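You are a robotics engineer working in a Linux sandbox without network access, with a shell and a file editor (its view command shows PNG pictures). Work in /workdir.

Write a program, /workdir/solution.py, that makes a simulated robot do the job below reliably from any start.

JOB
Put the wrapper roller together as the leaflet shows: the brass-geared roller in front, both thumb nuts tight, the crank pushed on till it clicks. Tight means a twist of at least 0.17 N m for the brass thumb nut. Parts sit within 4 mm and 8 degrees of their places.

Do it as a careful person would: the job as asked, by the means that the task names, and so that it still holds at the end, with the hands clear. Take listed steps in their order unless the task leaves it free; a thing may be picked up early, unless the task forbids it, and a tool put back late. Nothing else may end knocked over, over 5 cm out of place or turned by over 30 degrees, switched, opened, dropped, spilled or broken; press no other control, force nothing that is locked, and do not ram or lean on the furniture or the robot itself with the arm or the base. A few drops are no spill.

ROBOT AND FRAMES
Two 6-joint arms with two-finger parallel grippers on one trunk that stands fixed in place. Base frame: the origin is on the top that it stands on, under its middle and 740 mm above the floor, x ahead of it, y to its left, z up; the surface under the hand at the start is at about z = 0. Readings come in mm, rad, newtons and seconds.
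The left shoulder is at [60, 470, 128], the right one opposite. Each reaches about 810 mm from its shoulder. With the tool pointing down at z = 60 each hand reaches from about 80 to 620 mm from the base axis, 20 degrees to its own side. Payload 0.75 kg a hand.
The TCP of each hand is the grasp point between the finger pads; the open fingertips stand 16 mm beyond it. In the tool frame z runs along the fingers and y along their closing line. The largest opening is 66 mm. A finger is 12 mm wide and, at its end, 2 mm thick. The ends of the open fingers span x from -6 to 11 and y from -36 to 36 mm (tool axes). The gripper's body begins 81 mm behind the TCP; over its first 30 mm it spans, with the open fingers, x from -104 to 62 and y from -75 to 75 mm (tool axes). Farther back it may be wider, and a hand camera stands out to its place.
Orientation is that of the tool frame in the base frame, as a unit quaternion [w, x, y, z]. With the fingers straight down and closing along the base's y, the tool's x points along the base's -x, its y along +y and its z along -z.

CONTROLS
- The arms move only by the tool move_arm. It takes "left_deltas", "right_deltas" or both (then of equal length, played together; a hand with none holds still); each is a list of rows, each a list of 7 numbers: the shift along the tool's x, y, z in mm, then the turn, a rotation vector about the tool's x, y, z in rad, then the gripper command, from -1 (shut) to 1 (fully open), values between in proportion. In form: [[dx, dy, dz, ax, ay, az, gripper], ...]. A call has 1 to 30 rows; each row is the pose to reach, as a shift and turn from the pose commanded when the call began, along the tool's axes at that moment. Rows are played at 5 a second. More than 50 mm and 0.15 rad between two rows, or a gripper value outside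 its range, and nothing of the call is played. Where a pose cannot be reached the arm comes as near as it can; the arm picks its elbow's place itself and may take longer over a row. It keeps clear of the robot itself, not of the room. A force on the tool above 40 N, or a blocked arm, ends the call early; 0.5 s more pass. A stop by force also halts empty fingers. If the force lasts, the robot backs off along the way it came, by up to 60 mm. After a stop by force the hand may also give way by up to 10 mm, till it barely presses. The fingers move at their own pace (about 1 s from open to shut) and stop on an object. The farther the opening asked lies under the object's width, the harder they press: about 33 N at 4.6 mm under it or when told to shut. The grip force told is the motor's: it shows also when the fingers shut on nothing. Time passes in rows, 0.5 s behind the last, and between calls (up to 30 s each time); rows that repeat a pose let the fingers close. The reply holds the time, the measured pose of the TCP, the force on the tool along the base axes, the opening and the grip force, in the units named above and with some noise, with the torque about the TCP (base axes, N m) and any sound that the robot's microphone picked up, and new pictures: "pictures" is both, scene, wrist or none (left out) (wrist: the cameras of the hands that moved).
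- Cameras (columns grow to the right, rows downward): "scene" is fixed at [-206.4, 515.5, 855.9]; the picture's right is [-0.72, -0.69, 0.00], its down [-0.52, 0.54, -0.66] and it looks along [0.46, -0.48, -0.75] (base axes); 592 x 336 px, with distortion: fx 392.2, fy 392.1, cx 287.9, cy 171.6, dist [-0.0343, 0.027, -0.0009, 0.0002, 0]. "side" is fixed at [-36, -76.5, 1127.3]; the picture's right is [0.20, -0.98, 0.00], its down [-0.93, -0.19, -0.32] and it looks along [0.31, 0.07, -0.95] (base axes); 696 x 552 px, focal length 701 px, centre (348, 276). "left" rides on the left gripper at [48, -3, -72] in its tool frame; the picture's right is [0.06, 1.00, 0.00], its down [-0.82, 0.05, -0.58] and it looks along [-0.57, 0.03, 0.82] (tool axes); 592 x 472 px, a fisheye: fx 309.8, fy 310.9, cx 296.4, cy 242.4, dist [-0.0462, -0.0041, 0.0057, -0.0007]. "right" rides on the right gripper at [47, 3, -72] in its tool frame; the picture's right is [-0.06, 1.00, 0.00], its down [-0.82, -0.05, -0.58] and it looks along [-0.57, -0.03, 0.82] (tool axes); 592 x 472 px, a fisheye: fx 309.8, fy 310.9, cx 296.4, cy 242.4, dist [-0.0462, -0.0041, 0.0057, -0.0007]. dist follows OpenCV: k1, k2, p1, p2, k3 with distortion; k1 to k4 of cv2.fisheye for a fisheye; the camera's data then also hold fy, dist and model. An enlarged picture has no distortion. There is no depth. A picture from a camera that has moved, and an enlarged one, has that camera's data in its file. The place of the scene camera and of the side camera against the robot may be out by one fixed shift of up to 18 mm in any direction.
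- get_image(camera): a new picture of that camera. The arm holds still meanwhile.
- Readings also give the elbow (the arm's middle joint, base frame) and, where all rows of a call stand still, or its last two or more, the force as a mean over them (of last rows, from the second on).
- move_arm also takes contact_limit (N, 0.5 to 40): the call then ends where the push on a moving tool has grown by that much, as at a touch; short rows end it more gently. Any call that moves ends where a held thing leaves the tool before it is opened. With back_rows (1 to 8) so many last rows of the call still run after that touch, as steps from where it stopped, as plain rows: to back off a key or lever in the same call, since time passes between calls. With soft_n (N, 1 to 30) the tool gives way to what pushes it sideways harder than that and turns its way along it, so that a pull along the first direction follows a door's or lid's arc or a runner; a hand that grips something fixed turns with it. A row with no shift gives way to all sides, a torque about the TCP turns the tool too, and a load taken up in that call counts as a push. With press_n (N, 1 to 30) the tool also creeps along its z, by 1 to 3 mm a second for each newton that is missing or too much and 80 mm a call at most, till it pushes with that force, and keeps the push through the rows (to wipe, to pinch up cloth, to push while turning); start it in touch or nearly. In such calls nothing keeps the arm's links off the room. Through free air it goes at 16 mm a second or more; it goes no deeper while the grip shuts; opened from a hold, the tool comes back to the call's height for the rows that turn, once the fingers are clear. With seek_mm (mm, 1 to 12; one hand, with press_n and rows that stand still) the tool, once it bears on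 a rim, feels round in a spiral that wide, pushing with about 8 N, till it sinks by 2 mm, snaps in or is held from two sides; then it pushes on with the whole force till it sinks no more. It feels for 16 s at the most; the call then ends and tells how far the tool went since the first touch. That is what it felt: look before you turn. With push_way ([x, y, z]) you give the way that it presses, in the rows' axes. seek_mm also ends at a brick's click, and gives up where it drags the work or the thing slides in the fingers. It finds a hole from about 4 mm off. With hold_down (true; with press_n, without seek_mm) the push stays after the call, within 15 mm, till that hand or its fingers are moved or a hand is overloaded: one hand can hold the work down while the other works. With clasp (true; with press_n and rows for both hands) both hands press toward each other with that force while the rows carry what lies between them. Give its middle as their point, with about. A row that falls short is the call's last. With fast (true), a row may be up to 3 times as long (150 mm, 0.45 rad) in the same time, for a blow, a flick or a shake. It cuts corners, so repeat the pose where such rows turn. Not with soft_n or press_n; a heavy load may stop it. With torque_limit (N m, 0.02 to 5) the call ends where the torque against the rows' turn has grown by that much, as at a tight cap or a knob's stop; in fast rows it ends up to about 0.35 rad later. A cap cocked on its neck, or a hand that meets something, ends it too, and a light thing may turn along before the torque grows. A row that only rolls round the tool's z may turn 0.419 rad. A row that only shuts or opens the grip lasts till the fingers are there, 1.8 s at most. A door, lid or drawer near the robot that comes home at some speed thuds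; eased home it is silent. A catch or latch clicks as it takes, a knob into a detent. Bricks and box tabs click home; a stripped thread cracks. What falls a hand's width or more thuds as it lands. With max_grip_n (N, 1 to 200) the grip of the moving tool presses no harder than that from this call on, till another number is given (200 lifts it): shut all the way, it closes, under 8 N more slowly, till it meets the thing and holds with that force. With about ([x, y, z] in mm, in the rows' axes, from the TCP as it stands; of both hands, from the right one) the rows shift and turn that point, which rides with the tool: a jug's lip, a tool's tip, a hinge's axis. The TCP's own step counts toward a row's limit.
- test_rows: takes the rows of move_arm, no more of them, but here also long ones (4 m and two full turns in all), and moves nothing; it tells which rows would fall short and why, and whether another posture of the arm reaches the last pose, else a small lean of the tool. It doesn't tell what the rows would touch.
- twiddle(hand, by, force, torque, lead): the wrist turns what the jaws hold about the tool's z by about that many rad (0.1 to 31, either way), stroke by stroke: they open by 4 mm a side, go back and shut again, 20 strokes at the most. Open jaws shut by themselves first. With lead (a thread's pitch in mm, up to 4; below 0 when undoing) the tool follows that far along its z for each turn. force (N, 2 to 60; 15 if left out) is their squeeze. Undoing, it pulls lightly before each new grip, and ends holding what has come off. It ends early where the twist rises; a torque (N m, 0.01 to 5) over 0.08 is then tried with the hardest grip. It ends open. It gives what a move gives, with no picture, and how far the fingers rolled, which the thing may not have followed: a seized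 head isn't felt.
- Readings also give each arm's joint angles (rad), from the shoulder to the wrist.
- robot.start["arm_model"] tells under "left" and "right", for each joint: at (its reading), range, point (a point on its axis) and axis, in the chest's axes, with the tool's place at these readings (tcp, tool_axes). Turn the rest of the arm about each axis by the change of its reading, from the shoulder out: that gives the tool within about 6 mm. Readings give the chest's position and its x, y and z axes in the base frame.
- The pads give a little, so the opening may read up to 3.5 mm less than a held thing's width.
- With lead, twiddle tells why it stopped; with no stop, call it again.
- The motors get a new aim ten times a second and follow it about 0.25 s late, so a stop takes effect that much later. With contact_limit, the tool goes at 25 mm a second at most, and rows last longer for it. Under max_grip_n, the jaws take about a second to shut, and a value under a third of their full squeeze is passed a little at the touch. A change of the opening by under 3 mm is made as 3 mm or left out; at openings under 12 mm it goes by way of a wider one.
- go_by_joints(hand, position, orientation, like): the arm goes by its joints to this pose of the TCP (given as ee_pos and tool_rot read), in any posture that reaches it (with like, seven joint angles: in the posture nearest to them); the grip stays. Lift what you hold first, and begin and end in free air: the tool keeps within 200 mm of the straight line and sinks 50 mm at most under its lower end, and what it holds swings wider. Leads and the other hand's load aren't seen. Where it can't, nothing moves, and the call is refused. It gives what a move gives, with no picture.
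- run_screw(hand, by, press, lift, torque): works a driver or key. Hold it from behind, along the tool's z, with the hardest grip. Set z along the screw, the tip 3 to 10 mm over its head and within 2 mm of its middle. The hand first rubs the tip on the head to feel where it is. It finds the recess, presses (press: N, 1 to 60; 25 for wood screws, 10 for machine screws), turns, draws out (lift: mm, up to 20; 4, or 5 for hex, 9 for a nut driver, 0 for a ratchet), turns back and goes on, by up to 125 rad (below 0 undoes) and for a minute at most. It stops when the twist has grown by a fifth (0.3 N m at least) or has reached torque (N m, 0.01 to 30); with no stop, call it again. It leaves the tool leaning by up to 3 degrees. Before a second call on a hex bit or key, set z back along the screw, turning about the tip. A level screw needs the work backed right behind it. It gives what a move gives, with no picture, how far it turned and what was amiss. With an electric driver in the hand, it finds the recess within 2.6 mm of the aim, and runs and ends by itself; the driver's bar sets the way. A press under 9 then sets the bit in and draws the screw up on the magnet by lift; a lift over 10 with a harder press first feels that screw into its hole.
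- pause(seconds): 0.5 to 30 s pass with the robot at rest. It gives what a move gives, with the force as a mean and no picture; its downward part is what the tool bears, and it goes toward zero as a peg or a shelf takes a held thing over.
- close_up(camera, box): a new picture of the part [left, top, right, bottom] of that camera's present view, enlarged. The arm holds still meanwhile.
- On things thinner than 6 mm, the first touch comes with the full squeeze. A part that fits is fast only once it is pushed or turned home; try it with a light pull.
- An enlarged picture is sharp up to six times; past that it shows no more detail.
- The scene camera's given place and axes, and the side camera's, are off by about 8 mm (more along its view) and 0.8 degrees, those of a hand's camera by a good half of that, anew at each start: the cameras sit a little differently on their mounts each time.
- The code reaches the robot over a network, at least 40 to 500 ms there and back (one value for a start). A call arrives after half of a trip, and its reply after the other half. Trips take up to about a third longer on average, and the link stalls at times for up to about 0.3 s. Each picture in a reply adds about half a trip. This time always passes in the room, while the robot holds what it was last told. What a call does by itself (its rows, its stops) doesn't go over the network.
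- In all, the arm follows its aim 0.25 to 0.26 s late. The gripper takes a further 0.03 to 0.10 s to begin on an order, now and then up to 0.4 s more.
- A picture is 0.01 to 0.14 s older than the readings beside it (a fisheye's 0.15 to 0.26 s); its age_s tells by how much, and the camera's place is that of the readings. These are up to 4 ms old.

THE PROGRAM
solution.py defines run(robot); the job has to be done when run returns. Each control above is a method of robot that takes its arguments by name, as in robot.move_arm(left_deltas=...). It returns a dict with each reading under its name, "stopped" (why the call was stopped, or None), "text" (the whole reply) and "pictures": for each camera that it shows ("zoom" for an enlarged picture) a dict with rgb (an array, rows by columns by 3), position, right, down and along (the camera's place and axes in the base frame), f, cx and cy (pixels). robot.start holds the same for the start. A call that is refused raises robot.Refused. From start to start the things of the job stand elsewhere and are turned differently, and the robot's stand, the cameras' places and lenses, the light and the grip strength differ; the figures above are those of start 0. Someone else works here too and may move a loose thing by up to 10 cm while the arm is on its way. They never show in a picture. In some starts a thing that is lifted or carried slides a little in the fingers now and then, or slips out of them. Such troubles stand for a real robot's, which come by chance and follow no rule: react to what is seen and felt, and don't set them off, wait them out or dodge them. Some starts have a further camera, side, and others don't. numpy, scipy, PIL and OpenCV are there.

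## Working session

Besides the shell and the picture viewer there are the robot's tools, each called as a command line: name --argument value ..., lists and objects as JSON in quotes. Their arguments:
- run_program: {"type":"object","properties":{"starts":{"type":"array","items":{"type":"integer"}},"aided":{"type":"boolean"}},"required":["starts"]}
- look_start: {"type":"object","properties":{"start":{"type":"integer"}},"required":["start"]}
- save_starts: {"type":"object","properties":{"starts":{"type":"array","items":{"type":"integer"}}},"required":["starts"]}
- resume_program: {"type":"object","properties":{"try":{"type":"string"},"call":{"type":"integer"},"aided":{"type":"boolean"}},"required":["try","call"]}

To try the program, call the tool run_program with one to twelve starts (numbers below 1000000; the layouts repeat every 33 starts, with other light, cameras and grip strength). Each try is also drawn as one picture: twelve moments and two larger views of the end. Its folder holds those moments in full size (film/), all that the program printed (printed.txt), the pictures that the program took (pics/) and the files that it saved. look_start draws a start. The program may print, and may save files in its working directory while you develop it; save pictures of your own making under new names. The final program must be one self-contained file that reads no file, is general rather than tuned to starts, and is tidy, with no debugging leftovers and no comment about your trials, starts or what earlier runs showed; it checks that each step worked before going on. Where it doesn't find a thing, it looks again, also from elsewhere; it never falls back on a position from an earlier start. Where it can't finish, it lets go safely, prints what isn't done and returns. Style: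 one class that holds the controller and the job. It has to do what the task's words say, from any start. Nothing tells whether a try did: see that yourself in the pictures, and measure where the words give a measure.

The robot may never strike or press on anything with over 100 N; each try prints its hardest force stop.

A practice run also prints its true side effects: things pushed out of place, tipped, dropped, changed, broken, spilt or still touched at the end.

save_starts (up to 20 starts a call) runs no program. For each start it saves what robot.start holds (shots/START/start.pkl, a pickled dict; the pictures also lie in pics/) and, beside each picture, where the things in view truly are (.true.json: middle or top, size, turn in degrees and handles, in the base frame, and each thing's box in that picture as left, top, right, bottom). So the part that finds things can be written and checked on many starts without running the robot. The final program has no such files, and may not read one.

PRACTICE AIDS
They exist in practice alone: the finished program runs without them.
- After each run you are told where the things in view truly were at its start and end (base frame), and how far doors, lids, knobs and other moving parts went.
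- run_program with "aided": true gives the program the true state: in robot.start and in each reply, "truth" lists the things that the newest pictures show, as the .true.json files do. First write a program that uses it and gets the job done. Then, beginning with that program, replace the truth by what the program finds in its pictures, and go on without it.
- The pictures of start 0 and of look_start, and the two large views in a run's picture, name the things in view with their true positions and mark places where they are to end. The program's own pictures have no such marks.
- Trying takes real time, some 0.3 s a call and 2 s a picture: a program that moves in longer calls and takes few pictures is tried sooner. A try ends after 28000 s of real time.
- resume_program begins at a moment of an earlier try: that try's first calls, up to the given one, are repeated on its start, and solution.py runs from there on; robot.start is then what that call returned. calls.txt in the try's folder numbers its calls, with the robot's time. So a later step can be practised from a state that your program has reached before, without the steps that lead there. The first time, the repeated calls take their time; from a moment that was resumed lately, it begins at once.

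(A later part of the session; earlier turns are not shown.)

```bash
cd /workdir && cat src/e_control.py
```

```text
# ---------------------------------------------------------------- the controller and the job

FRAME_DOUBT, FRAME_CREEP = spread((1.5, 1.5, 0.1), (0.04, 0.04, 0.6)), spread((0.15, 0.15, 0.01), (0.01, 0.01, 0.05))
FRAME_LOST = spread((15, 15, 0.1), (0.04, 0.04, 6))
SURVEY = [((370, 120), -55), ((210, 110), -80), ((470, 330), -20), ((240, 330), -45)]
TABLE, MIDDLE = ((20, -600), (680, 600)), ((200, -250), (600, 250))
SPOTS = [(x, y) for x in (-135, -165, -105, -240) for y in (0, 50, -50, 100, -100)]
BACK, LIFT, PATIENCE = 30.0, 30.0, 8
PLAIN, FAINT = 0.3, 0.22  # merits of a sighting
SEAT_DOUBT = spread((1.5, 1.5, 0.5), (0.4, 0.4, 1))
FEELING = np.array([(0, 0), (1.3, 0), (0, 1.3), (-1.3, 0), (0, -1.3)])
NUDGES = 10, 11, 13
WOUND_BACK, STROKE, SNUG, PROOFS = 2.75, 5.2, 0.13, (0.26, 0.24, 0.22, 0.2)
HANGING = [pose((0, -out, 1), turn(X * droop * DEG)) for out, droop in ((8, 8), (13, 16), (0, 0))]
HOLD_DOUBT = spread((3, 1, 3), (1.2, 6, 1.5))
SLIDES = [np.zeros(6)] + [s * size * np.eye(6)[axis] for axis, size in ((4, 0.2), (2, 7), (0, 7), (3, 0.2), (4, 0.45))
                          for s in BOTH]


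def strain(q):
    """A cost for postures that are stretched out or near a joint's limit."""
    return 12 * max(0, 0.9 - q[2]) ** 2 + 10 * np.maximum(0, 0.15 - np.minimum(q - JOINT_LOW, JOINT_HIGH - q)).sum()


def flat(place):
    """The nearest pose that is level on the table."""
    return pose(place[:3, 3] * (1, 1, 0), turn(Z * np.arctan2(place[1, 0], place[0, 0])))


def apart(one, other, lever=40.0):
    """How far two poses differ, in mm; a turn counts by what it moves at the end of lever."""
    twist = twist_of(inverse(one) @ other)
    return np.hypot(np.linalg.norm(twist[:3]), lever * np.linalg.norm(twist[3:]))


def aimed(axes, target, distance):
    """The tool pose with these axes at which the camera has a point well in view, so far away."""
    return pose(target - axes @ (distance * unit((-0.36, 0, 0.93)) + (48, 0, -72)), axes)


def seated(sort, seat, place):
    """Whether a part at this place is well within what counts as that seat; a nut may be anywhere on its thread."""
    miss = inverse(seat) @ place
    axes, shift = miss[:3, :3], apply(miss, sort.form.centre) - sort.form.centre
    angle = np.linalg.norm(turn_of(axes)) if sort.spin is None else np.arccos(min(1, sort.spin @ axes @ sort.spin))
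    if sort is NUT:
        return np.linalg.norm(shift - Z * np.clip(shift[2], -THREAD, 0)) < sort.leeway and angle < 14 * DEG
    return np.linalg.norm(shift) < sort.leeway and angle < 6 * DEG


def between(one, other, share):
    return one @ step(twist_of(inverse(one) @ other) * share)


class WrapperRollerJob:
    """Puts the wrapper roller together. A step that goes wrong raises RuntimeError and is tried anew."""

    def __init__(self, robot):
        self.robot, self.things, self.missed, self.clicked, self.slides = robot, [], [], False, 0
        self.board = self.frame = self.last_place = None
        self.leaflet, self.laid_down = LEAFLET, []
        self.arms = [SimpleNamespace(hand=hand, error=np.zeros(24), doubt=FIRST_DOUBT.copy(), sag=FIRST_SAG,
                                     q=None, opening=WIDEST, held=None, hold=None, mount=None, way_out=[], misses=[])
                     for hand in HANDS]
        self.note(robot.start)

    # ------------------------------------------------------------ readings

    def note(self, reply):
        """Takes over the readings of a reply; what is known of an arm's local error fades as it moves."""
        self.reply = reply
        self.clicked |= any(sound in str(reply.get('heard')) for sound in ('snap', 'click'))
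        for arm in self.arms:
            w, x, y, z = reply[arm.hand + '_tool_rot']
            arm.read = pose(reply[arm.hand + '_ee_pos'], Rotation.from_quat([x, y, z, w]).as_matrix())
            arm.joints, arm.gap = list(reply[arm.hand + '_joint angles']), reply[arm.hand + '_finger_gap']
            q = np.delete(arm.joints, 2)
            slope, miss = jacobian(arm.hand, q)[:3], twist_of(inverse(forward(arm.hand, q)[0]) @ arm.read)[:3]
            q = q + np.linalg.solve(slope.T @ slope + 3e4 * np.eye(6), slope.T @ miss)
            if arm.q is not None:
                self.fade(arm, np.linalg.norm(q - arm.q))
            arm.q = q
        return reply

    @staticmethod
    def fade(arm, amount):
        keep = np.ones(24)
        keep[LOCAL] = np.exp(-amount)
        arm.error, arm.doubt = arm.error * keep, arm.doubt * np.outer(keep, keep)
        arm.doubt[LOCAL, LOCAL] += (1 - np.exp(-2 * amount)) * LOCAL_DOUBT

    @staticmethod
    def tool(arm):
        return true_tool(arm, arm.q)

    def other(self, arm):
        return self.arms[arm is self.arms[0]]

    # ------------------------------------------------------------ moving

    def synchronise(self, arm):
        """Makes the arm's command known by sending it to where it is; only in free air."""
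        x, y, z, w = Rotation.from_matrix(arm.read[:3, :3]).as_quat()
        self.halted(arm)
        try:
            self.note(self.robot.go_by_joints(hand=arm.hand, position=arm.aim[:3, 3].tolist(),
                                              orientation=[float(v) for v in (w, x, y, z)], like=arm.joints))
        except self.robot.Refused:
            pass

    @staticmethod
    def halted(arm):
        """After a stop the command is where the arm stands."""
        arm.aim, arm.command, arm.goal, arm.ways = arm.read, arm.q, arm.q, np.zeros(6)

    def play(self, arm, commands, pace=1.0, **options):
        """Sends the arm's command through these joint angles; False if the move was stopped."""
        poses, last = [], arm.command
        for q in commands:
            count = int(np.abs(q - last).max() / (0.12 * pace)) + 1
            while True:
                rows = [forward(arm.hand, last + (q - last) * k / count)[0] for k in range(count + 1)]
                steps = np.array([twist_of(inverse(a) @ b) for a, b in zip(rows, rows[1:])]).reshape(-1, 2, 3)
                if np.all(np.linalg.norm(steps, axis=2) < np.array([40, 0.125]) * pace):
                    break
                count += 1
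            poses += rows[1:]
            last = q
        while poses:
            rows, poses = poses[:22], poses[22:]
            deltas = [[*twist_of(inverse(arm.aim) @ row).tolist(), float(2 * arm.opening / WIDEST - 1)] for row in rows]
            reply = self.note(self.robot.move_arm(**{arm.hand + '_deltas': deltas}, pictures='none', **options))
            if reply['stopped']:
                self.log('stopped', arm.hand, reply['stopped'])  # DEV
                self.halted(arm)
                return False
            arm.aim = rows[-1]
        arm.command = last
        return True

    def follow(self, arm, path, pace=1.0, learn=0.0):
        """Takes the joint readings through path; each command leads its joint by its sag and its slack in friction."""
        commands = []
        for goal in path:
            before, arm.ways = arm.ways, np.sign(goal - arm.goal) * (np.abs(goal - arm.goal) > 0.001)
            if np.any(arm.ways * before < np.abs(arm.ways)):
                commands.append(arm.goal + arm.sag + (0.2 * before + 0.8 * arm.ways) * SLACK)
            commands.append(goal + arm.sag + arm.ways * SLACK)
            arm.goal = goal
        if not self.play(arm, commands, pace):
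            raise RuntimeError(f'the {arm.hand} arm was stopped: {self.reply["stopped"]}')
        self.trace(arm, learn)  # DEV
        arm.sag = np.clip(arm.sag + learn * (arm.goal - arm.q), *SAG_LIMITS)

    def reach(self, arm, tool):
        q = nearest_readings(arm, tool)
        if apart(true_tool(arm, q), tool) > 10:
            raise RuntimeError(f'a pose is out of reach of the {arm.hand} arm')
        return q

    def line(self, arm, tool, pace=0.6, learn=0.0):
        """A straight move of the true tool."""
        start = true_tool(arm, arm.goal)
        count = int(apart(start, tool, 100) / 20) + 1
        self.follow(arm, [self.reach(arm, between(start, tool, (k + 1) / count)) for k in range(count)], pace, learn)

    def settle(self, arm, tool, way, within=0.8, points=((0, 0, 0),), tries=7):
        """Comes to a pose with every joint turning as it will on the way on, till points of the tool are so near
        their lines along that way. Tells how far off they stay."""
        q = self.reach(arm, tool)
        onward = np.linalg.solve(jacobian(arm.hand, q + arm.error[JOINTS]), np.r_[way @ tool[:3, :3], 0, 0, 0])
        ways = np.where(onward > -0.0001, 1, -1)
        for attempt in range(tries):
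            self.follow(arm, [q - ways * RUN_UP, q], learn=0.8 if attempt == 0 else 0.5)
            miss = apply(self.tool(arm), points) - apply(tool, points)
            off = np.linalg.norm(miss - 0.65 * np.outer(miss @ way, way), axis=1).max()
            if off <= within:
                break
        return off

    def relax(self, arm):
        """Takes the strain off an arm: its command goes to the middle of the band in which friction holds it."""
        arm.goal, arm.ways = arm.q, np.zeros(6)
        self.play(arm, [arm.q + arm.sag])

    def push(self, arm, tool, way, most):
        """Pushes along a line through a pose, harder and harder up to most newtons, till there is a click or the hand
        strays. Tells how far short of the pose it ends."""
        for force in range(6, most + 1, 3):
            miss = self.tool(arm)[:3, 3] - tool[:3, 3]
            if self.clicked or miss @ way > 7 or np.linalg.norm(np.cross(miss, way)) > 6:
                break
            q = self.reach(arm, moved(tool, way * (miss @ way)))
            torques = jacobian(arm.hand, q)[:3].T @ (force * way @ tool[:3, :3])
            if not self.play(arm, [q + arm.sag + arm.ways * SLACK + torques / STIFFNESS], 0.3):
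                break
            self.log('    push', force, self.tool(arm)[:3, 3] - tool[:3, 3], self.reply[arm.hand + '_ft_force'], self.clicked)  # DEV
        short = (tool[:3, 3] - self.tool(arm)[:3, 3]) @ way
        self.relax(arm)
        return short

    def roll(self, arm, angle, stride=0.4, **options):
        """Turns the hand about its own axis; True if the torque against it stopped the turn."""
        count = int(abs(angle) / stride) + 1
        rows = [[0, 0, 0, 0, 0, angle * (k + 1) / count, float(2 * arm.opening / WIDEST - 1)] for k in range(count)]
        stopped = self.note(self.robot.move_arm(**{arm.hand + '_deltas': rows}, pictures='none', **options))['stopped']
        self.log('    roll', angle, apply(inverse(self.frame.pose), self.tool(arm)[:3, 3]), arm.q[5], arm.gap, -np.dot(self.reply[arm.hand + '_ft_torque'], arm.read[:3, 2]), (stopped or '')[:60])  # DEV
        if stopped:
            self.halted(arm)
            self.relax(arm)
        else:
            change = np.eye(6)[5] * SIGN[arm.hand] * angle
            arm.aim = arm.aim @ pose(axes=turn(Z * angle))
            arm.command, arm.goal = arm.command + change, arm.goal + change
        return 'torque' in (stopped or '')

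    def set_fingers(self, arm, opening):
        arm.opening = float(np.clip(opening, 0, WIDEST))
        self.play(arm, [arm.command])

    # ------------------------------------------------------------ keeping clear

    def bodies(self, arm, tool, gap=None, held=True):
        """The hand at a pose, with what it holds."""
        carried = [(arm.held.form, tool @ arm.hold)] if held and arm.held else []
        return hand_bodies(tool, max(arm.gap, arm.opening) if gap is None else gap) + carried

    def obstacles(self, without=()):
        known = list(FIXTURES)
        if self.frame:
            known += [(FRAME, self.frame.pose), (STUDS, self.frame.pose)]
            known += [(form, self.board.pose) for form in (BOARD, HOLDERS, self.leaflet)]
        skip = [id(thing) for thing in (*without, *(arm.held for arm in self.arms))]
        return known + [(thing.form, thing.pose) for thing in self.things if id(thing) not in skip]

    def room_for(self, arm, q, obstacles):
        """The least gap between an arm at these readings and its surroundings."""
        bodies = self.bodies(arm, true_tool(arm, q))
        links = link_bodies(arm.hand, q + arm.error[JOINTS])
        return min(clearance(bodies, obstacles), min(lowest(*body) for body in bodies),
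                   clearance(links, [body for body in obstacles if body is not own_foot(arm.hand)]))

    def raised(self, arm, q, height):
        """Readings with the tool so much higher, and nearer to the shoulder where the reach asks for it."""
        tool = true_tool(arm, q)
        inward = unit((SHOULDER[arm.hand] - tool[:3, 3]) * (1, 1, 0))
        options = (readings_for(arm, moved(tool, Z * height + inward * shift)) for shift in (0, 25, 50, 90, 140))
        return next((option for option in options if option is not None), q)

    def travel(self, arm, goal, margin=12.0):
        """Goes to these readings by the joints, over whatever is in the way."""
        partner = self.other(arm)
        obstacles = self.obstacles() + self.bodies(partner, self.tool(partner)) + link_bodies(partner.hand, partner.q)
        ends = self.room_for(arm, arm.q, obstacles), self.room_for(arm, goal, obstacles)
        best, best_path = -np.inf, None
        heights = sorted(itertools.product((0, 40, 90, 160, 240), repeat=2), key=lambda pair: (max(pair), sum(pair)))
        for first, second, by_home in [(*pair, home) for home in (False, True) for pair in heights]:
            path = [self.raised(arm, arm.q, first)] * bool(first) + [self.home(arm)] * by_home
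            path += [self.raised(arm, goal, second)] * bool(second) + [goal]
            samples = np.vstack([np.linspace(a, b, int(np.abs(b - a).max() / 0.035) + 2)[1:]
                                 for a, b in zip([arm.q] + path, path)])
            worst = np.inf
            for k in np.argsort(np.arange(len(samples)) * 0.618034 % 1):
                needed = min(margin, ends[0] - 1 + 1.5 * k, ends[1] - 1 + 1.5 * (len(samples) - 1 - k))
                worst = min(worst, self.room_for(arm, samples[k], obstacles) - needed)
                if worst < min(best, 0):
                    break
            if worst > best:
                best, best_path = worst, path
            if best >= 0:
                break
        if best < 4 - margin:
            raise RuntimeError(f'no free way for the {arm.hand} arm')
        self.follow(arm, best_path, 0.7 if arm.held else 1.0, learn=0.5)

    @staticmethod
    def home(arm):
        return joints_for(arm.hand, pose((290, -SIGN[arm.hand] * 450, 270), pointing(0)))

    def park(self, arm):
        if np.abs(arm.q - self.home(arm)).max() > 0.1:
            self.travel(arm, self.home(arm))

    # ------------------------------------------------------------ looking

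    def look(self, *arms):
        """Pictures from these hands, taken once the arms have come to rest."""
        self.note(self.robot.pause(seconds=0.5))
        for arm in arms:
            picture, partner = self.robot.get_image(camera=arm.hand)['pictures'][arm.hand], self.other(arm)
            if arm.mount is None:
                arm.mount = inverse(arm.read) @ camera_in(picture)
            carrier = SimpleNamespace(pose=self.tool(arm), arm=arm, q=arm.q, gap=arm.gap)
            blinds = hand_bodies(self.tool(partner), partner.gap) + link_bodies(partner.hand, partner.q)
            blinds = [(form, inverse(carrier.pose) @ place) for form, place in blinds]
            own = hand_bodies(pose(), arm.gap)[:4] + [(RAIL, pose())]
            arm.view = make_view(picture, carrier, arm.mount, own + blinds)
            self.keep(arm.view)  # DEV
        return [arm.view for arm in arms]

    def calibrate_camera(self, arm, views):
        """Finds where the camera truly sits on the hand, from the fingers in its pictures."""
        views = [view for view in views if view.carrier.arm is arm]
        camera, fingers, copies = SimpleNamespace(pose=arm.mount), [], []
        for view in views:
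            places = {side: finger_place(side, view.carrier.gap) for side in BOTH}
            shows = [SimpleNamespace(form=FINGER_ENDS[side], pose=places[side]) for side in BOTH]
            roots = [(FINGER_ROOTS[side], inverse(arm.mount) @ places[side]) for side in BOTH]
            changes = dict(carrier=camera, mount=pose(), blinds=roots, shows=shows)
            copies.append(SimpleNamespace(**{**vars(view), **changes}))
            fingers += shows
        as_told = belief(camera, arm.mount, spread((2.3, 2.3, 5), 0.4))
        fit(copies, fingers, [as_told], reaches=(40, 25, 12, 6, 3), spacing=4)
        self.log('mount', arm.hand, twist_of(inverse(arm.mount) @ camera.pose), [f.support for f in fingers])  # DEV
        if np.mean([finger.support for finger in fingers]) < 0.5:
            return False
        arm.mount = camera.pose
        for view in views:
            view.mount = arm.mount
        return True

    @staticmethod
    def carrier_belief(view):
        arm, q = view.carrier.arm, view.carrier.q
        slopes = error_slopes(arm, q)
        return belief(view.carrier, true_tool(arm, q), slopes @ arm.doubt @ slopes.T)

    def study(self, views, things=(), beliefs=(), reaches=(12, 5, 3), learn=True):
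        """Fits pictures to the frame, the board and these things, and corrects the arms' errors by them."""
        before, known = self.frame.pose, [self.carrier_belief(view) for view in views]
        screens = [thing for thing in self.things if not any(thing is one for one in things)]
        screens.append(SimpleNamespace(form=STUDS, pose=self.frame.pose))
        standing = belief(self.frame, before, self.frame.covariance + FRAME_CREEP)
        fit(views, [self.frame, self.board, *things], [*known, standing, *beliefs], reaches, screens)
        self.snap(views, things, [prior.mean for prior in known])  # DEV
        self.place_frame(self.frame.pose if self.frame.support > 0.5 else before)
        if learn and (self.frame.support > 0.5 or self.frame.count < 40):
            for prior in known:
                carrier, arm = prior.holder, prior.holder.arm
                gain = arm.doubt @ error_slopes(arm, carrier.q).T @ prior.weight
                arm.error = arm.error + gain @ twist_of(inverse(prior.mean) @ carrier.pose)
                arm.doubt = arm.doubt + gain @ (carrier.covariance - np.linalg.inv(prior.weight)) @ gain.T

    def place_frame(self, place):
        """Notes where the frame stands, with all that is seated in it."""
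        self.frame.pose = flat(place)
        for thing in self.things:
            if thing.seat is not None:
                thing.pose = self.frame.pose @ thing.seat

    def find_frame(self, view):
        """Where a picture shows the frame, and the hand as seen from the frame; None if it doesn't show."""
        known, guesses = self.carrier_belief(view), matches(search_area([view], None, *MIDDLE), STAND, STAND.rests)[:5]
        found = []
        for shift, (_, guess), flip in itertools.product((0, 20, -20), guesses, HALF_TURNS[:2]):
            place = guess @ flip @ pose(Y * shift)
            frame, view.carrier.pose = SimpleNamespace(form=FRAME, pose=place), known.mean
            fit([view], [frame], [known, belief(frame, place, FRAME_LOST)], (20, 10, 5, 3))
            found.append((frame.support, flat(frame.pose), inverse(frame.pose) @ view.carrier.pose))
            self.log('  frame', frame.support, frame.count, frame.pose)  # DEV
            if frame.support > 0.85:
                break
        best = max(found, key=lambda one: one[0], default=(0,))
        return best[1:] if best[0] > 0.7 else None

    def check_frame(self):
        """Looks from above whether the frame has been pushed out of its place, and follows it."""
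        before, (x, y, _) = self.frame.pose, self.frame.pose[:3, 3]
        arm = self.arms[int(y < 0)]
        view = self.overlook(arm, (x - 45, y - SIGN[arm.hand] * 90), SIGN[arm.hand] * 55)
        if view is None:
            return
        known, found = self.carrier_belief(view), []
        for shift, angle in [(0 * X, 0), *itertools.product((15 * X, -15 * X, 15 * Y, -15 * Y), (7, -7))]:
            view.carrier.pose = known.mean
            self.place_frame(before @ pose(shift, turn(Z * angle * DEG)))
            beliefs = [known, belief(self.frame, self.frame.pose, FRAME_LOST)]
            fit([view], [self.frame], beliefs, (20, 10, 5, 3), self.things)
            found.append((self.frame.support + 0.1 * (not found), self.frame.pose))
        support, place = max(found, key=lambda one: one[0])
        self.log('  frame check', support, inverse(before) @ place)  # DEV
        view.carrier.pose, self.frame.covariance = known.mean, FRAME_DOUBT
        self.place_frame(place if support > 0.5 and apart(place, before, 100) > 4 else before)
        self.study([view])

    def set_gauge(self, views, sightings):
        """Fixes the frame and the board in the robot's axes, from one picture of each hand."""
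        place = flat(between(sightings[0][0], sightings[1][0], 0.5))
        self.frame = SimpleNamespace(form=FRAME, pose=place)
        self.board = SimpleNamespace(form=BOARD, pose=place)
        for view, (_, hand) in zip(views, sightings):
            view.carrier.pose = place @ hand
        beliefs = [belief(self.frame, place, FRAME_DOUBT),
                   belief(self.board, place, spread((5, 5, 0.1), (0.04, 0.04, 1)))]
        fit(views, [self.frame, self.board], beliefs + [self.carrier_belief(view) for view in views])
        self.frame.pose, self.board.pose = flat(self.frame.pose), flat(self.board.pose)
        self.study(views, reaches=(3,))

    def centre_gauge(self):
        """Shifts all that is known so that the shoulders, as the pictures have placed them, are where they belong."""
        left, right = (apply(foot_shift(arm), SHOULDER[arm.hand]) for arm in self.arms)
        middle = flat(pose((left + right) / 2, np.c_[np.cross(unit(left - right), Z), unit(left - right), Z]))
        shift = pose(SHOULDER['left'] * X) @ inverse(middle)
        self.frame.pose, self.board.pose = shift @ self.frame.pose, shift @ self.board.pose
        for arm in self.arms:
            arm.error[FOOT] = twist_of(pose(-SHOULDER[arm.hand]) @ shift @ foot_shift(arm) @ pose(SHOULDER[arm.hand]))

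    def fixed_screens(self):
        return [self.frame, SimpleNamespace(form=self.leaflet, pose=self.board.pose)]

    def lying_guesses(self, area, sort):
        """Likely poses of a part on the bare table or board."""
        occupied = [(thing.sort.bulk, thing.pose) for thing in self.things] + [(STAND.bulk, self.frame.pose), *FIXTURES]
        return (match for match in matches(area, sort, sort.rests) if not overlaps(sort.bulk, match[1], occupied))

    def propped_guesses(self, area, sort):
        """Likely poses of a part on top of other things or against them."""
        props, known = [body for body in self.obstacles() if body[0] is not BOARD], []
        for score, place in matches(area, sort, propped(sort)):
            if all(apart(place, other) > 12 for other in known) and -7 < clearance([(sort.form, place)], props) < 7:
                known.append(place)
                yield score, place

    def candidate(self, views, sort, place, is_propped=False, instead_of=None):
        """A part fitted from a guess to the best of these pictures, with its merit."""
        thing = SimpleNamespace(sort=sort, form=sort.form, pose=place, seat=None, tight=False, propped=is_propped)
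        screens = [self.frame] + [other for other in self.things if other is not instead_of]
        views = sorted(views, key=lambda view: -len(visible_edges(view, thing, screens, 4).index))[:4]
        for reaches in ((8, 5), (5, 3)):
            means, doubt = self.expected(thing)
            refit(views, thing, screens, means, doubt, reaches=reaches, spacing=3)
        edges = (0.7 * thing.support + 0.3 * thing.detail) * thing.count / (thing.count + 8)
        thing.merit = edges ** 1.5 * tint_share(views, thing, screens) ** 0.3 * (0.9 if is_propped else 1)
        self.log('  candidate', sort.name, is_propped, thing.support, thing.detail, thing.count, thing.merit, thing.pose)  # DEV
        return thing

    def sort_out_nut(self, views, nut):
        """A nut looks much the same however it lies, so every way is tried."""
        if not nut.propped:
            options = [self.candidate(views, NUT, place, instead_of=nut)
                       for place in [nut.pose, *tumbled(NUT, nut.pose)]]
            nut.pose = max(options, key=lambda option: option.merit * (1.1 if option is options[0] else 1)).pose

    def expected(self, thing):
        """The poses that a part that isn't held may have near the one it is thought to have, and their covariance."""
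        if thing.propped or lowest(thing.form, thing.pose) > BOARD_TOP + 4:
            return [thing.pose], spread(3, 5)
        return resting(thing.sort, thing.pose, self.board)

    def search(self, area, sort, count, anyhow, least):
        """Up to count parts of a sort that the area's pictures show with more than the least merit; with anyhow, also
        those that don't lie flat."""
        guesses = [(*guess, False) for guess in itertools.islice(self.lying_guesses(area, sort), 3 + 2 * count)]
        guesses += [(*guess, True) for guess in itertools.islice(self.propped_guesses(area, sort), 10 * anyhow)]
        found, taken = [], []
        for (score, place, is_propped), twin in itertools.product(guesses, sort.twins):
            found.append(self.candidate(area.views, sort, place @ twin, is_propped))
            found[-1].merit *= score ** 0.3
        for thing in sorted(found, key=lambda one: -one.merit):
            if (thing.merit > least and clearance([(sort.form, thing.pose)], self.obstacles()) > -6
                    and not overlaps(sort.bulk, thing.pose, [(sort.bulk, other.pose) for other in taken])):
                taken.append(thing)
        return taken[:count]

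    def overlook(self, arm, target, heading, distance=340.0):
        """A picture steeply down on a point, which lies on the table if it has no height; None out of reach."""
        tools = (aimed(pointing(heading + turned, lean), np.r_[target, 0][:3], distance)
                 for lean, turned in itertools.product((-15, 0, 12), (0, 40, -40)))
        q = next((q for q in map(functools.partial(readings_for, arm), tools) if q is not None), None)
        if q is None:
            return None
        self.park(self.other(arm))
        arm.opening = WIDEST
        self.travel(arm, q)
        return self.look(arm)[0]

    def survey(self, turned=0):
        """Pictures of the whole table from both hands, those of the middle first."""
        views = {arm.hand: [self.overlook(arm, (x, -SIGN[arm.hand] * y), -SIGN[arm.hand] * (heading + turned))
                            for (x, y), heading in SURVEY] for arm in self.arms}
        return [view for pair in zip(*views.values()) for view in pair if view]

    def first_sight(self):
        """Pictures of the table by which the cameras are placed on the hands, and what the first two show of the frame.

        Where that fails, the hands look again from other sides."""
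        for turned in (0, 25, -25):
            views = self.survey(turned)
            if all(self.calibrate_camera(arm, views) for arm in self.arms):
                sightings = [self.find_frame(view) for view in views[:2]]
                if None not in sightings:
                    return views, sightings
        raise LookupError('the frame was not found')

    def get_bearings(self):
        """Places the frame and the board among the arms, and finds the parts."""
        views, sightings = self.first_sight()
        self.set_gauge(views[:2], sightings)
        for view in views[2:]:
            view.carrier.pose = self.carrier_belief(view).mean
            self.study([view], reaches=(25, 12, 5, 3))
        self.centre_gauge()
        for view in views:
            view.carrier.pose = self.carrier_belief(view).mean
            self.study([view], reaches=(5, 3), learn=False)
        self.take_stock(views, TABLE)

    def take_stock(self, views, bounds, lost=None, least=PLAIN):
        """Searches the pictures for all parts not yet known; a lost sort may have fallen anyhow, even into a seat."""
        area = search_area(views, self.board, *bounds, self.fixed_screens() + self.things)
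        for sort in SEARCH_ORDER:
            missing = len(sort.seats) - sum(thing.sort is sort for thing in self.things)
            for thing in self.search(area, sort, missing, sort is lost, least) if missing else ():
                if sort is NUT and lost is NUT:
                    self.sort_out_nut(views, thing)
                if any(seated(sort, self.frame.pose @ target.seat, thing.pose) for target in self.seat_targets(sort)):
                    thing.seat = inverse(self.frame.pose) @ thing.pose
                self.things.append(thing)
```

```bash
cd /workdir && sed -n 1,330p src/g_handle.py
```

```text
    # ------------------------------------------------------------ watching a part

    def refit(self, views, thing, starts, doubt, **options):
        screens = [self.frame] + [other for other in self.things if other is not thing]
        refit(views, thing, screens, starts, doubt, **options)

    def sort_out_bar(self, views, bar, expected, span=120):
        """Only its ends tell where a bar is lengthwise: it is slid to where they show best, near an expected pose."""
        place, found = bar.pose @ pose(Y * (inverse(bar.pose) @ expected)[1, 3]), []
        for shift in range(-24, 25, 3):
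            self.refit(views, bar, [place @ pose(Y * shift)], spread((0.3, 1.5, 0.3), 0.1), reaches=(4, 3), spacing=2)
            found.append((bar.ends - abs(shift) / span, bar.pose))
        self.refit(views, bar, [max(found, key=lambda one: one[0])[1]], spread(0.3, 0.1), reaches=(3,), spacing=2)
        self.log('  ends', bar.ends, (inverse(expected) @ bar.pose)[1, 3])  # DEV

    def inspect(self, thing, arms):
        """Looks at a part that isn't in a hand; False if it isn't about where it was thought to be.

        Less of its outline has to show where it was missed before and a search has found it all the same."""
        views, before, centre = self.look(*arms), thing.pose, apply(thing.pose, thing.form.centre)
        enough = 0.3 if any(np.linalg.norm(centre - place) < 10 for place in self.missed) else 0.5
        self.study(views, learn=False)
        means, doubt = self.expected(thing)
        self.refit(views, thing, [moved(mean, 6 * way) for way in (0 * X, X, -X, Y, -Y) for mean in means], doubt)
        if thing.sort is NUT:
            self.sort_out_nut(views, thing)
        if thing.sort is BAR:
            self.sort_out_bar(views, thing, before)
        means, doubt = self.expected(thing)
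        self.refit(views, thing, means, doubt, reaches=(5, 3))
        self.study(views, [thing], [belief(thing, thing.pose, doubt)], (5, 3))
        if thing.support < enough:
            thing.pose = before
            self.missed.append(centre)
        return thing.support >= enough

    def check_hold(self, arm, watched=False):
        """Looks how the part sits in the fingers and where the hand is, with the other hand too if that watches."""
        views = self.look(arm, self.other(arm)) if watched else self.look(arm)
        hand, thing, to_part = views[0].carrier, arm.held, adjoint(inverse(arm.hold))
        self.check_grip(arm)
        doubt = to_part @ HOLD_DOUBT @ to_part.T
        thing.pose = hand.pose @ arm.hold
        self.study(views, learn=False)
        self.refit(views, thing, [hand.pose @ step(slide) @ arm.hold for slide in SLIDES], doubt)
        if thing.sort is BAR:
            self.sort_out_bar(views, thing, hand.pose @ arm.hold)
        self.study(views, [thing], [belief(thing, arm.hold, doubt, hand)], (5, 3))
        self.log('  hold', twist_of(inverse(hand.pose) @ thing.pose @ inverse(arm.hold)), arm.gap, 'at', inverse(self.frame.pose) @ thing.pose @ pose(thing.form.centre), self.true(thing.sort.name) if watched else '')  # DEV
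        if thing.support > 0.4:
            arm.hold = inverse(hand.pose) @ thing.pose

    def post_lookout(self, arm, tools):
        """Sends the other hand to where it best sees the held part at the last of these poses; False if it can't."""
        partner, form, place = self.other(arm), arm.held.form, tools[-1] @ arm.hold
        busy = [body for tool in tools
                for body in self.bodies(arm, tool, WIDEST) + link_bodies(arm.hand, nearest_readings(arm, tool))]
        screens = [SimpleNamespace(form=one, pose=there)
                   for one, there in self.obstacles() + hand_bodies(tools[-1], arm.gap)]
        part, centre = SimpleNamespace(form=form, pose=place), apply(place, form.centre)
        x, y, _ = centre - SHOULDER[partner.hand]
        scale, options = np.repeat((1, form.radius), 3), []
        partner.opening = WIDEST
        stances = itertools.product((0, 25, -25, 50, -50), (25, 45, 65), (0, 140, -140), (260, 320, 380))
        for turned, lean, roll, distance in stances:
            tool = aimed(pointing(np.arctan2(y, x) / DEG + turned, lean, roll), centre, distance)
            q = readings_for(partner, tool)
            if q is None or self.room_for(partner, q, self.obstacles()) < 19:
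                continue
            if clearance(hand_bodies(tool, WIDEST) + link_bodies(partner.hand, q), busy, 45) < 45:
                continue
            view = SimpleNamespace(**{**vars(partner.view), 'carrier': SimpleNamespace(pose=tool),
                                      'blinds': hand_bodies(pose(), WIDEST)[:4]})
            edges = visible_edges(view, part, screens, 5)
            slopes = edge_slopes(edges, part) / scale
            if form.colour == 'pale':
                slopes[np.isinf(hit_distance(view, edges.rays, [self.frame, self.board], blinds=False))] *= 0.15
            doubt = np.trace(np.linalg.inv(slopes[edges.free].T @ slopes[edges.free] + np.eye(6)))
            options.append((doubt + (strain(q) + abs(roll) / 300) / 10, q))
        if options:
            self.log('  lookout', len(options), min(o[0] for o in options))  # DEV
            self.travel(partner, min(options, key=lambda option: option[0])[1])
        return bool(options)

    def forget(self, thing):
        """Strikes a part off what is known; the search for it begins where it last was."""
        self.things = [other for other in self.things if other is not thing]
        self.last_place = apply(thing.pose, thing.form.centre)

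    def look_round(self, arm, point):
        """Two pictures of the table round a point, from different sides, as far as they are in reach."""
        x, y = point - SHOULDER[arm.hand][:2]
        views = [self.overlook(arm, point, np.arctan2(y, x) / DEG + turned) for turned in (-35, 35)]
        return [view for view in views if view]

    def trim_leaflet(self):
        """The leaflet's ends don't reach to where parts are seen to lie."""
        points = np.vstack([apply(inverse(self.board.pose) @ thing.pose, thing.form.probes) for thing in self.things])
        ys = points[depth_in(self.leaflet, points) > 11, 1]
        self.leaflet = leaflet_shape((max([self.leaflet.low[1], *ys[ys < LEAFLET_CORE.low[1]]]),
                                      min([self.leaflet.high[1], *ys[ys > LEAFLET_CORE.high[1]]])))

    def locate(self, sort):
        """Looks for a part of a sort that isn't known: with one hand and then both where it last was, then all over.

        Only the last rounds take in faint sightings, and those close by the leaflet, whose drawings may mislead."""
        rounds = [(functools.partial(self.survey, turned), TABLE, turned != 0) for turned in (0, 25, -25)]
        if self.last_place is not None:
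            middle, self.last_place = self.last_place[:2], None
            rounds[:0] = [(functools.partial(self.look_round, arm, middle), (middle - 190, middle + 190), False)
                          for arm in self.arms[::1 if middle[1] > 0 else -1]]
        views, known, leaflet = [], sum(thing.sort is sort for thing in self.things), self.leaflet
        for take_pictures, bounds, lenient in rounds:
            new = take_pictures()
            for view in new:
                self.study([view], reaches=(20, 10, 5, 3))
            views = new + views[:2]
            if new:
                self.leaflet = LEAFLET_CORE if lenient else leaflet
                self.take_stock(views, bounds, sort, FAINT if lenient else PLAIN)
                self.leaflet = leaflet
            if sum(thing.sort is sort for thing in self.things) > known:
                self.trim_leaflet()
                return
        raise LookupError(f'no {sort.name} was found')

    # ------------------------------------------------------------ handling a part

    def hover(self, arm, tool, thing):
        """The farthest of some poses behind a tool pose that is in reach and clear."""
        obstacles = self.obstacles([thing])
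        for back in (55, 42):
            q = readings_for(arm, tool @ pose(-Z * back))
            if q is not None and self.room_for(arm, q, obstacles) > 8:
                return tool @ pose(-Z * back)
        return tool @ pose(-Z * BACK)

    def take(self, thing):
        """Picks a part up, unless a close look shows it so far off that it needs a new plan."""
        thing.origin = thing.pose
        plan = self.plan(thing, functools.partial(self.choose, thing))
        if plan is None:
            self.forget(thing)
            raise RuntimeError(f'no hand can take the {thing.sort.name}')
        arm, hold = plan.arm, plan.hold
        self.log('PLAN', thing.sort.name, thing.pose, plan.arm.hand, plan.cost, 'open', plan.opening, 'to', plan.leave.target.place, plan.leave.drop, plan.leave.opening)  # DEV
        self.park(self.other(arm))
        arm.opening = plan.opening
        self.travel(arm, self.reach(arm, self.hover(arm, thing.pose @ hold.tool, thing)))
        if not self.inspect(thing, [arm]):
            self.forget(thing)
            raise RuntimeError(f'the {thing.sort.name} is not where it was')
        self.log('  seen', twist_of(inverse(thing.origin) @ thing.pose))  # DEV
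        if apart(thing.origin, thing.pose) > 7:
            return
        tool = thing.pose @ hold.tool
        self.settle(arm, tool @ pose(-Z * 24), tool[:3, 2], 1.3)
        arm.misses.append(tool)
        if self.advance(arm, tool, np.inf, 13, 6) > 4:
            self.forget(thing)
            raise RuntimeError(f'the fingers did not get round the {thing.sort.name}')
        self.log('  at grasp', twist_of(inverse(tool) @ self.tool(arm)))  # DEV
        self.set_fingers(arm, 0)
        self.log('  shut', twist_of(inverse(tool) @ self.tool(arm)), arm.gap)  # DEV
        if abs(arm.gap - hold.width + 1) > 5 or arm.gap < 0.7:
            self.set_fingers(arm, plan.opening)
            self.forget(thing)
            raise RuntimeError(f'the fingers did not shut on the {thing.sort.name}')
        reached = inverse(arm.misses.pop()) @ self.tool(arm)
        arm.held, arm.grasp, arm.tries, thing.propped, self.clicked = thing, hold, 0, False, False
        arm.hold = inverse(hold.tool @ step(twist_of(reached) * (1, 0, 1, 0, 1, 0)))
        self.line(arm, moved(tool, LIFT * Z), 0.3, learn=0.7)
        self.check_grip(arm)

    @staticmethod
    def check_grip(arm):
        if arm.held and arm.gap < 0.7:
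            raise RuntimeError(f'the {arm.held.sort.name} has left the fingers')

    def tool_for(self, arm, target, offset):
        """The tool's pose with the part that it holds at an offset from a target."""
        place = target.place if target.seat is None else self.frame.pose @ target.seat @ arm.held.sort.poise
        return moved(place, offset) @ inverse(arm.hold)

    def align(self, arm, target, offset, way, watched):
        """Brings the held part to an offset from a target, by sight."""
        form = arm.held.form
        for _ in range(3):
            self.check_hold(arm, watched)
            tool, points = self.tool_for(arm, target, offset), apply(arm.hold, 0.7 * box(*zip(form.low, form.high)))
            far = apart(self.tool(arm), tool)
            off = self.settle(arm, tool, way, 2.0 if target.seat is None else arm.held.sort.slack, points)
            self.log('  align', far, off)  # DEV
            if far < 4:
                break
        if off > 4:
            raise RuntimeError(f'the {arm.held.sort.name} could not be brought in line')

    def advance(self, arm, tool, enough, stride=5.0, lag=7.5, ease=False):
        """Goes on in short steps, keeping what the hand holds on its line, till it is at a pose or stays behind by lag.

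        Where it is held up more than enough mm short of there, it feels about sideways; with ease, it backs off for
        that and tries farther out. Tells how far short it ends."""
        start, point = true_tool(arm, arm.goal), apply(arm.hold, arm.held.form.centre) if arm.held else np.zeros(3)
        length, way = np.linalg.norm(tool[:3, 3] - start[:3, 3]), unit(tool[:3, 3] - start[:3, 3])
        sideways, feeling = along_z(tool[:3, 3], way)[:3, :2], list(FEELING)
        gone, trim, aside = 0.0, np.zeros(2), np.zeros(2)
        while True:
            short = (tool[:3, 3] - self.tool(arm)[:3, 3]) @ way
            held_up = short - (length - gone) > lag
            if short < 1 or held_up and (short < enough or not feeling):
                return short
            due = apply(between(start, tool, min(gone / length, 1)), point)
            miss = (apply(self.tool(arm), point) - due) @ sideways - aside
            if np.linalg.norm(miss) > 5.5:
                raise RuntimeError(f'the {arm.hand} hand was pushed aside')
            trim = np.clip(trim - 0.5 * miss * (np.linalg.norm(miss) > 0.4), -3, 3)
            if held_up and ease:
                gone, trim, aside = max(length - short - 4, 0), 0 * trim, 1.7 * feeling.pop()
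            elif held_up:
                aside = feeling.pop(0)
            else:
                gone += np.clip(short - 0.5, 1.5, stride)
            shift = way * max(gone - length, 0) + sideways @ (trim + aside)
            self.line(arm, moved(between(start, tool, min(gone / length, 1)), shift))
            self.check_grip(arm)
            self.log('    step', length - gone, self.tool(arm)[:3, 3] - true_tool(arm, arm.goal)[:3, 3] + sideways @ (trim + aside), sideways @ trim, self.reply[arm.hand + '_ft_force'])  # DEV

    def centre_bar(self, arm, seat):
        """Slides a held bar that stands in its slots to their middle, which its ends show best at a known height."""
        views, bar = self.look(self.other(arm)), arm.held
        self.study(views, learn=False)
        bar.pose = place = self.frame.pose @ seat
        self.sort_out_bar(views, bar, place, 400)
        off = (inverse(place) @ bar.pose)[1, 3]
        self.log('  centre', off, self.true('bar'))  # DEV
        if bar.ends > 0.35 and 1 < abs(off) < 12:
            self.line(arm, moved(self.tool(arm), Z - off * place[:3, 1]), 0.3)

    def shake_down(self, arm, pan, tool):
        """Nudges the pan to and fro with loosened fingers, then downhill for as long as it is seen to sit on a rail.

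        That is told by a point far below it, at which its shift, its lean and its rise add up."""
        self.set_fingers(arm, arm.grasp.width + 8)
        ways = BOTH
        for nudge in NUDGES:
            for way in (*ways, 0):
                self.line(arm, moved(tool, way * nudge * self.frame.pose[:3, 0]), 0.3)
                self.log('  nudge', self.tool(arm)[:3, 3] - tool[:3, 3], self.true('pan'))  # DEV
            views = self.look(*self.arms)
            self.study(views, learn=False)
            seat = self.frame.pose @ PAN.seats[0]
            self.refit(views, pan, [seat], spread(3, 4))
            uphill, _, rise = apply(inverse(seat) @ pan.pose, -60 * Z) + 60 * Z
            self.log('  lean', uphill, pan.support, inverse(self.frame.pose) @ pan.pose, self.true('pan'))  # DEV
            if abs(uphill) + rise < 3:
                break
            ways = [-np.sign(uphill)]

    def release(self, arm, opening, shake=False):
        """Opens the fingers and draws them off the part; with shake, they first shake it down."""
        thing, tool = arm.held, self.tool(arm)
        if apart(true_tool(arm, arm.goal), tool) > 2.5:
            self.relax(arm)
        thing.pose, arm.held = tool @ arm.hold, None
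        if shake:
            self.shake_down(arm, thing, tool)
        self.set_fingers(arm, opening)
        if thing.sort.rise:
            self.line(arm, moved(tool, Z * thing.sort.rise), 0.3)
        self.line(arm, self.hover(arm, tool, thing), 0.3)

    def deliver(self, arm):
        """Takes the held part to its target, lets go of it there and looks how it lies.

        A part that twice wouldn't go in is taken to be the other way round, if it looks the same like that."""
        if arm.tries == 2:
            arm.hold = arm.hold @ arm.held.sort.twins[-1]
        thing, hold = arm.held, SimpleNamespace(**{**vars(arm.grasp), 'tool': inverse(arm.hold)})
        leave = self.plan(thing, functools.partial(self.delivery, arm, hold), arm.tries < 4)
        if leave is None:
            raise RuntimeError(f'there is no place for the {thing.sort.name}')
        target, way = leave.target, -unit(leave.target.route[-1])
        self.log('DELIVER', thing.sort.name, arm.hand, leave.cost, 'to', target.place, leave.drop, leave.opening)  # DEV
        arm.tries += 1
        tools = [self.tool_for(arm, target, offset) for offset in target.route]
        if apart(self.tool(arm), tools[0]) > 15:
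            self.park(self.other(arm))
        self.travel(arm, self.reach(arm, tools[0]))
        end = self.tool_for(arm, target, -way * leave.drop)
        watched = self.post_lookout(arm, [end, end @ pose(-Z * 55), *tools])
        arm.way_out = list(tools[:1])
        for k, (offset, onward) in enumerate(zip(target.route, [*target.route[1:], 0 * way])):
            if k and self.advance(arm, self.tool_for(arm, target, offset), 4, 8, ease=thing.sort is PAN) > 4:
                raise RuntimeError(f'the {thing.sort.name} was held up on its way')
            self.align(arm, target, offset, unit(onward - offset), watched)
            arm.way_out.insert(0, self.tool(arm))
        enough = np.inf if target.seat is None else max(4, target.drop - leave.drop)
        short = self.advance(arm, self.tool_for(arm, target, -way * (leave.drop or -1)), enough)
        if thing.sort is CRANK and target.seat is not None and short < 10:
            short = self.push(arm, self.tool_for(arm, target, 0 * way), way, 12)
        self.log('  short', short, self.true(thing.sort.name))  # DEV
        if short > enough:
            raise RuntimeError(f'the {thing.sort.name} did not go in')
        if thing.sort is BAR and target.seat is not None and watched:
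            self.centre_bar(arm, target.seat)
        arm.way_out = []
        self.frame.covariance = self.frame.covariance + FRAME_DOUBT * (target.seat is not None)
        self.release(arm, leave.opening, thing.sort is PAN and target.seat is not None)
        self.set_fingers(arm, WIDEST)
        self.laid_down = [*self.laid_down, target.place] if target.seat is None else []
        if target.seat is None:
            if not self.inspect(thing, self.arms if watched else [arm]):
                self.forget(thing)
        elif thing.sort is CRANK:
            thing.seat = target.seat
        else:
            self.confirm(thing, target.seat, arm, watched)

    def in_seat(self, thing, seat, arms):
        """Whether pictures show a part in a seat about as well as anywhere near; leaves it where they show it best."""
        views, sort = self.look(*arms), thing.sort
        self.study(views, learn=False)
        place, way = self.frame.pose @ seat, self.frame.pose[:3, :3] @ unit(sort.route[-1])
        self.refit(views, thing, [moved(place, way * rise) for rise in (0, 6, 12, 20, 28)], spread(3, 4), good=1)
        free, free_pose = thing.support, thing.pose
        self.refit(views, thing, [place], SEAT_DOUBT, reaches=(8, 5, 3))
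        self.log('  left at', sort.name, 'free', free, inverse(self.frame.pose) @ free_pose, 'seat', thing.support, thing.count, inverse(self.frame.pose) @ thing.pose, self.true(sort.name))  # DEV
        if thing.support < free - 0.12 or not seated(sort, place, thing.pose):
```

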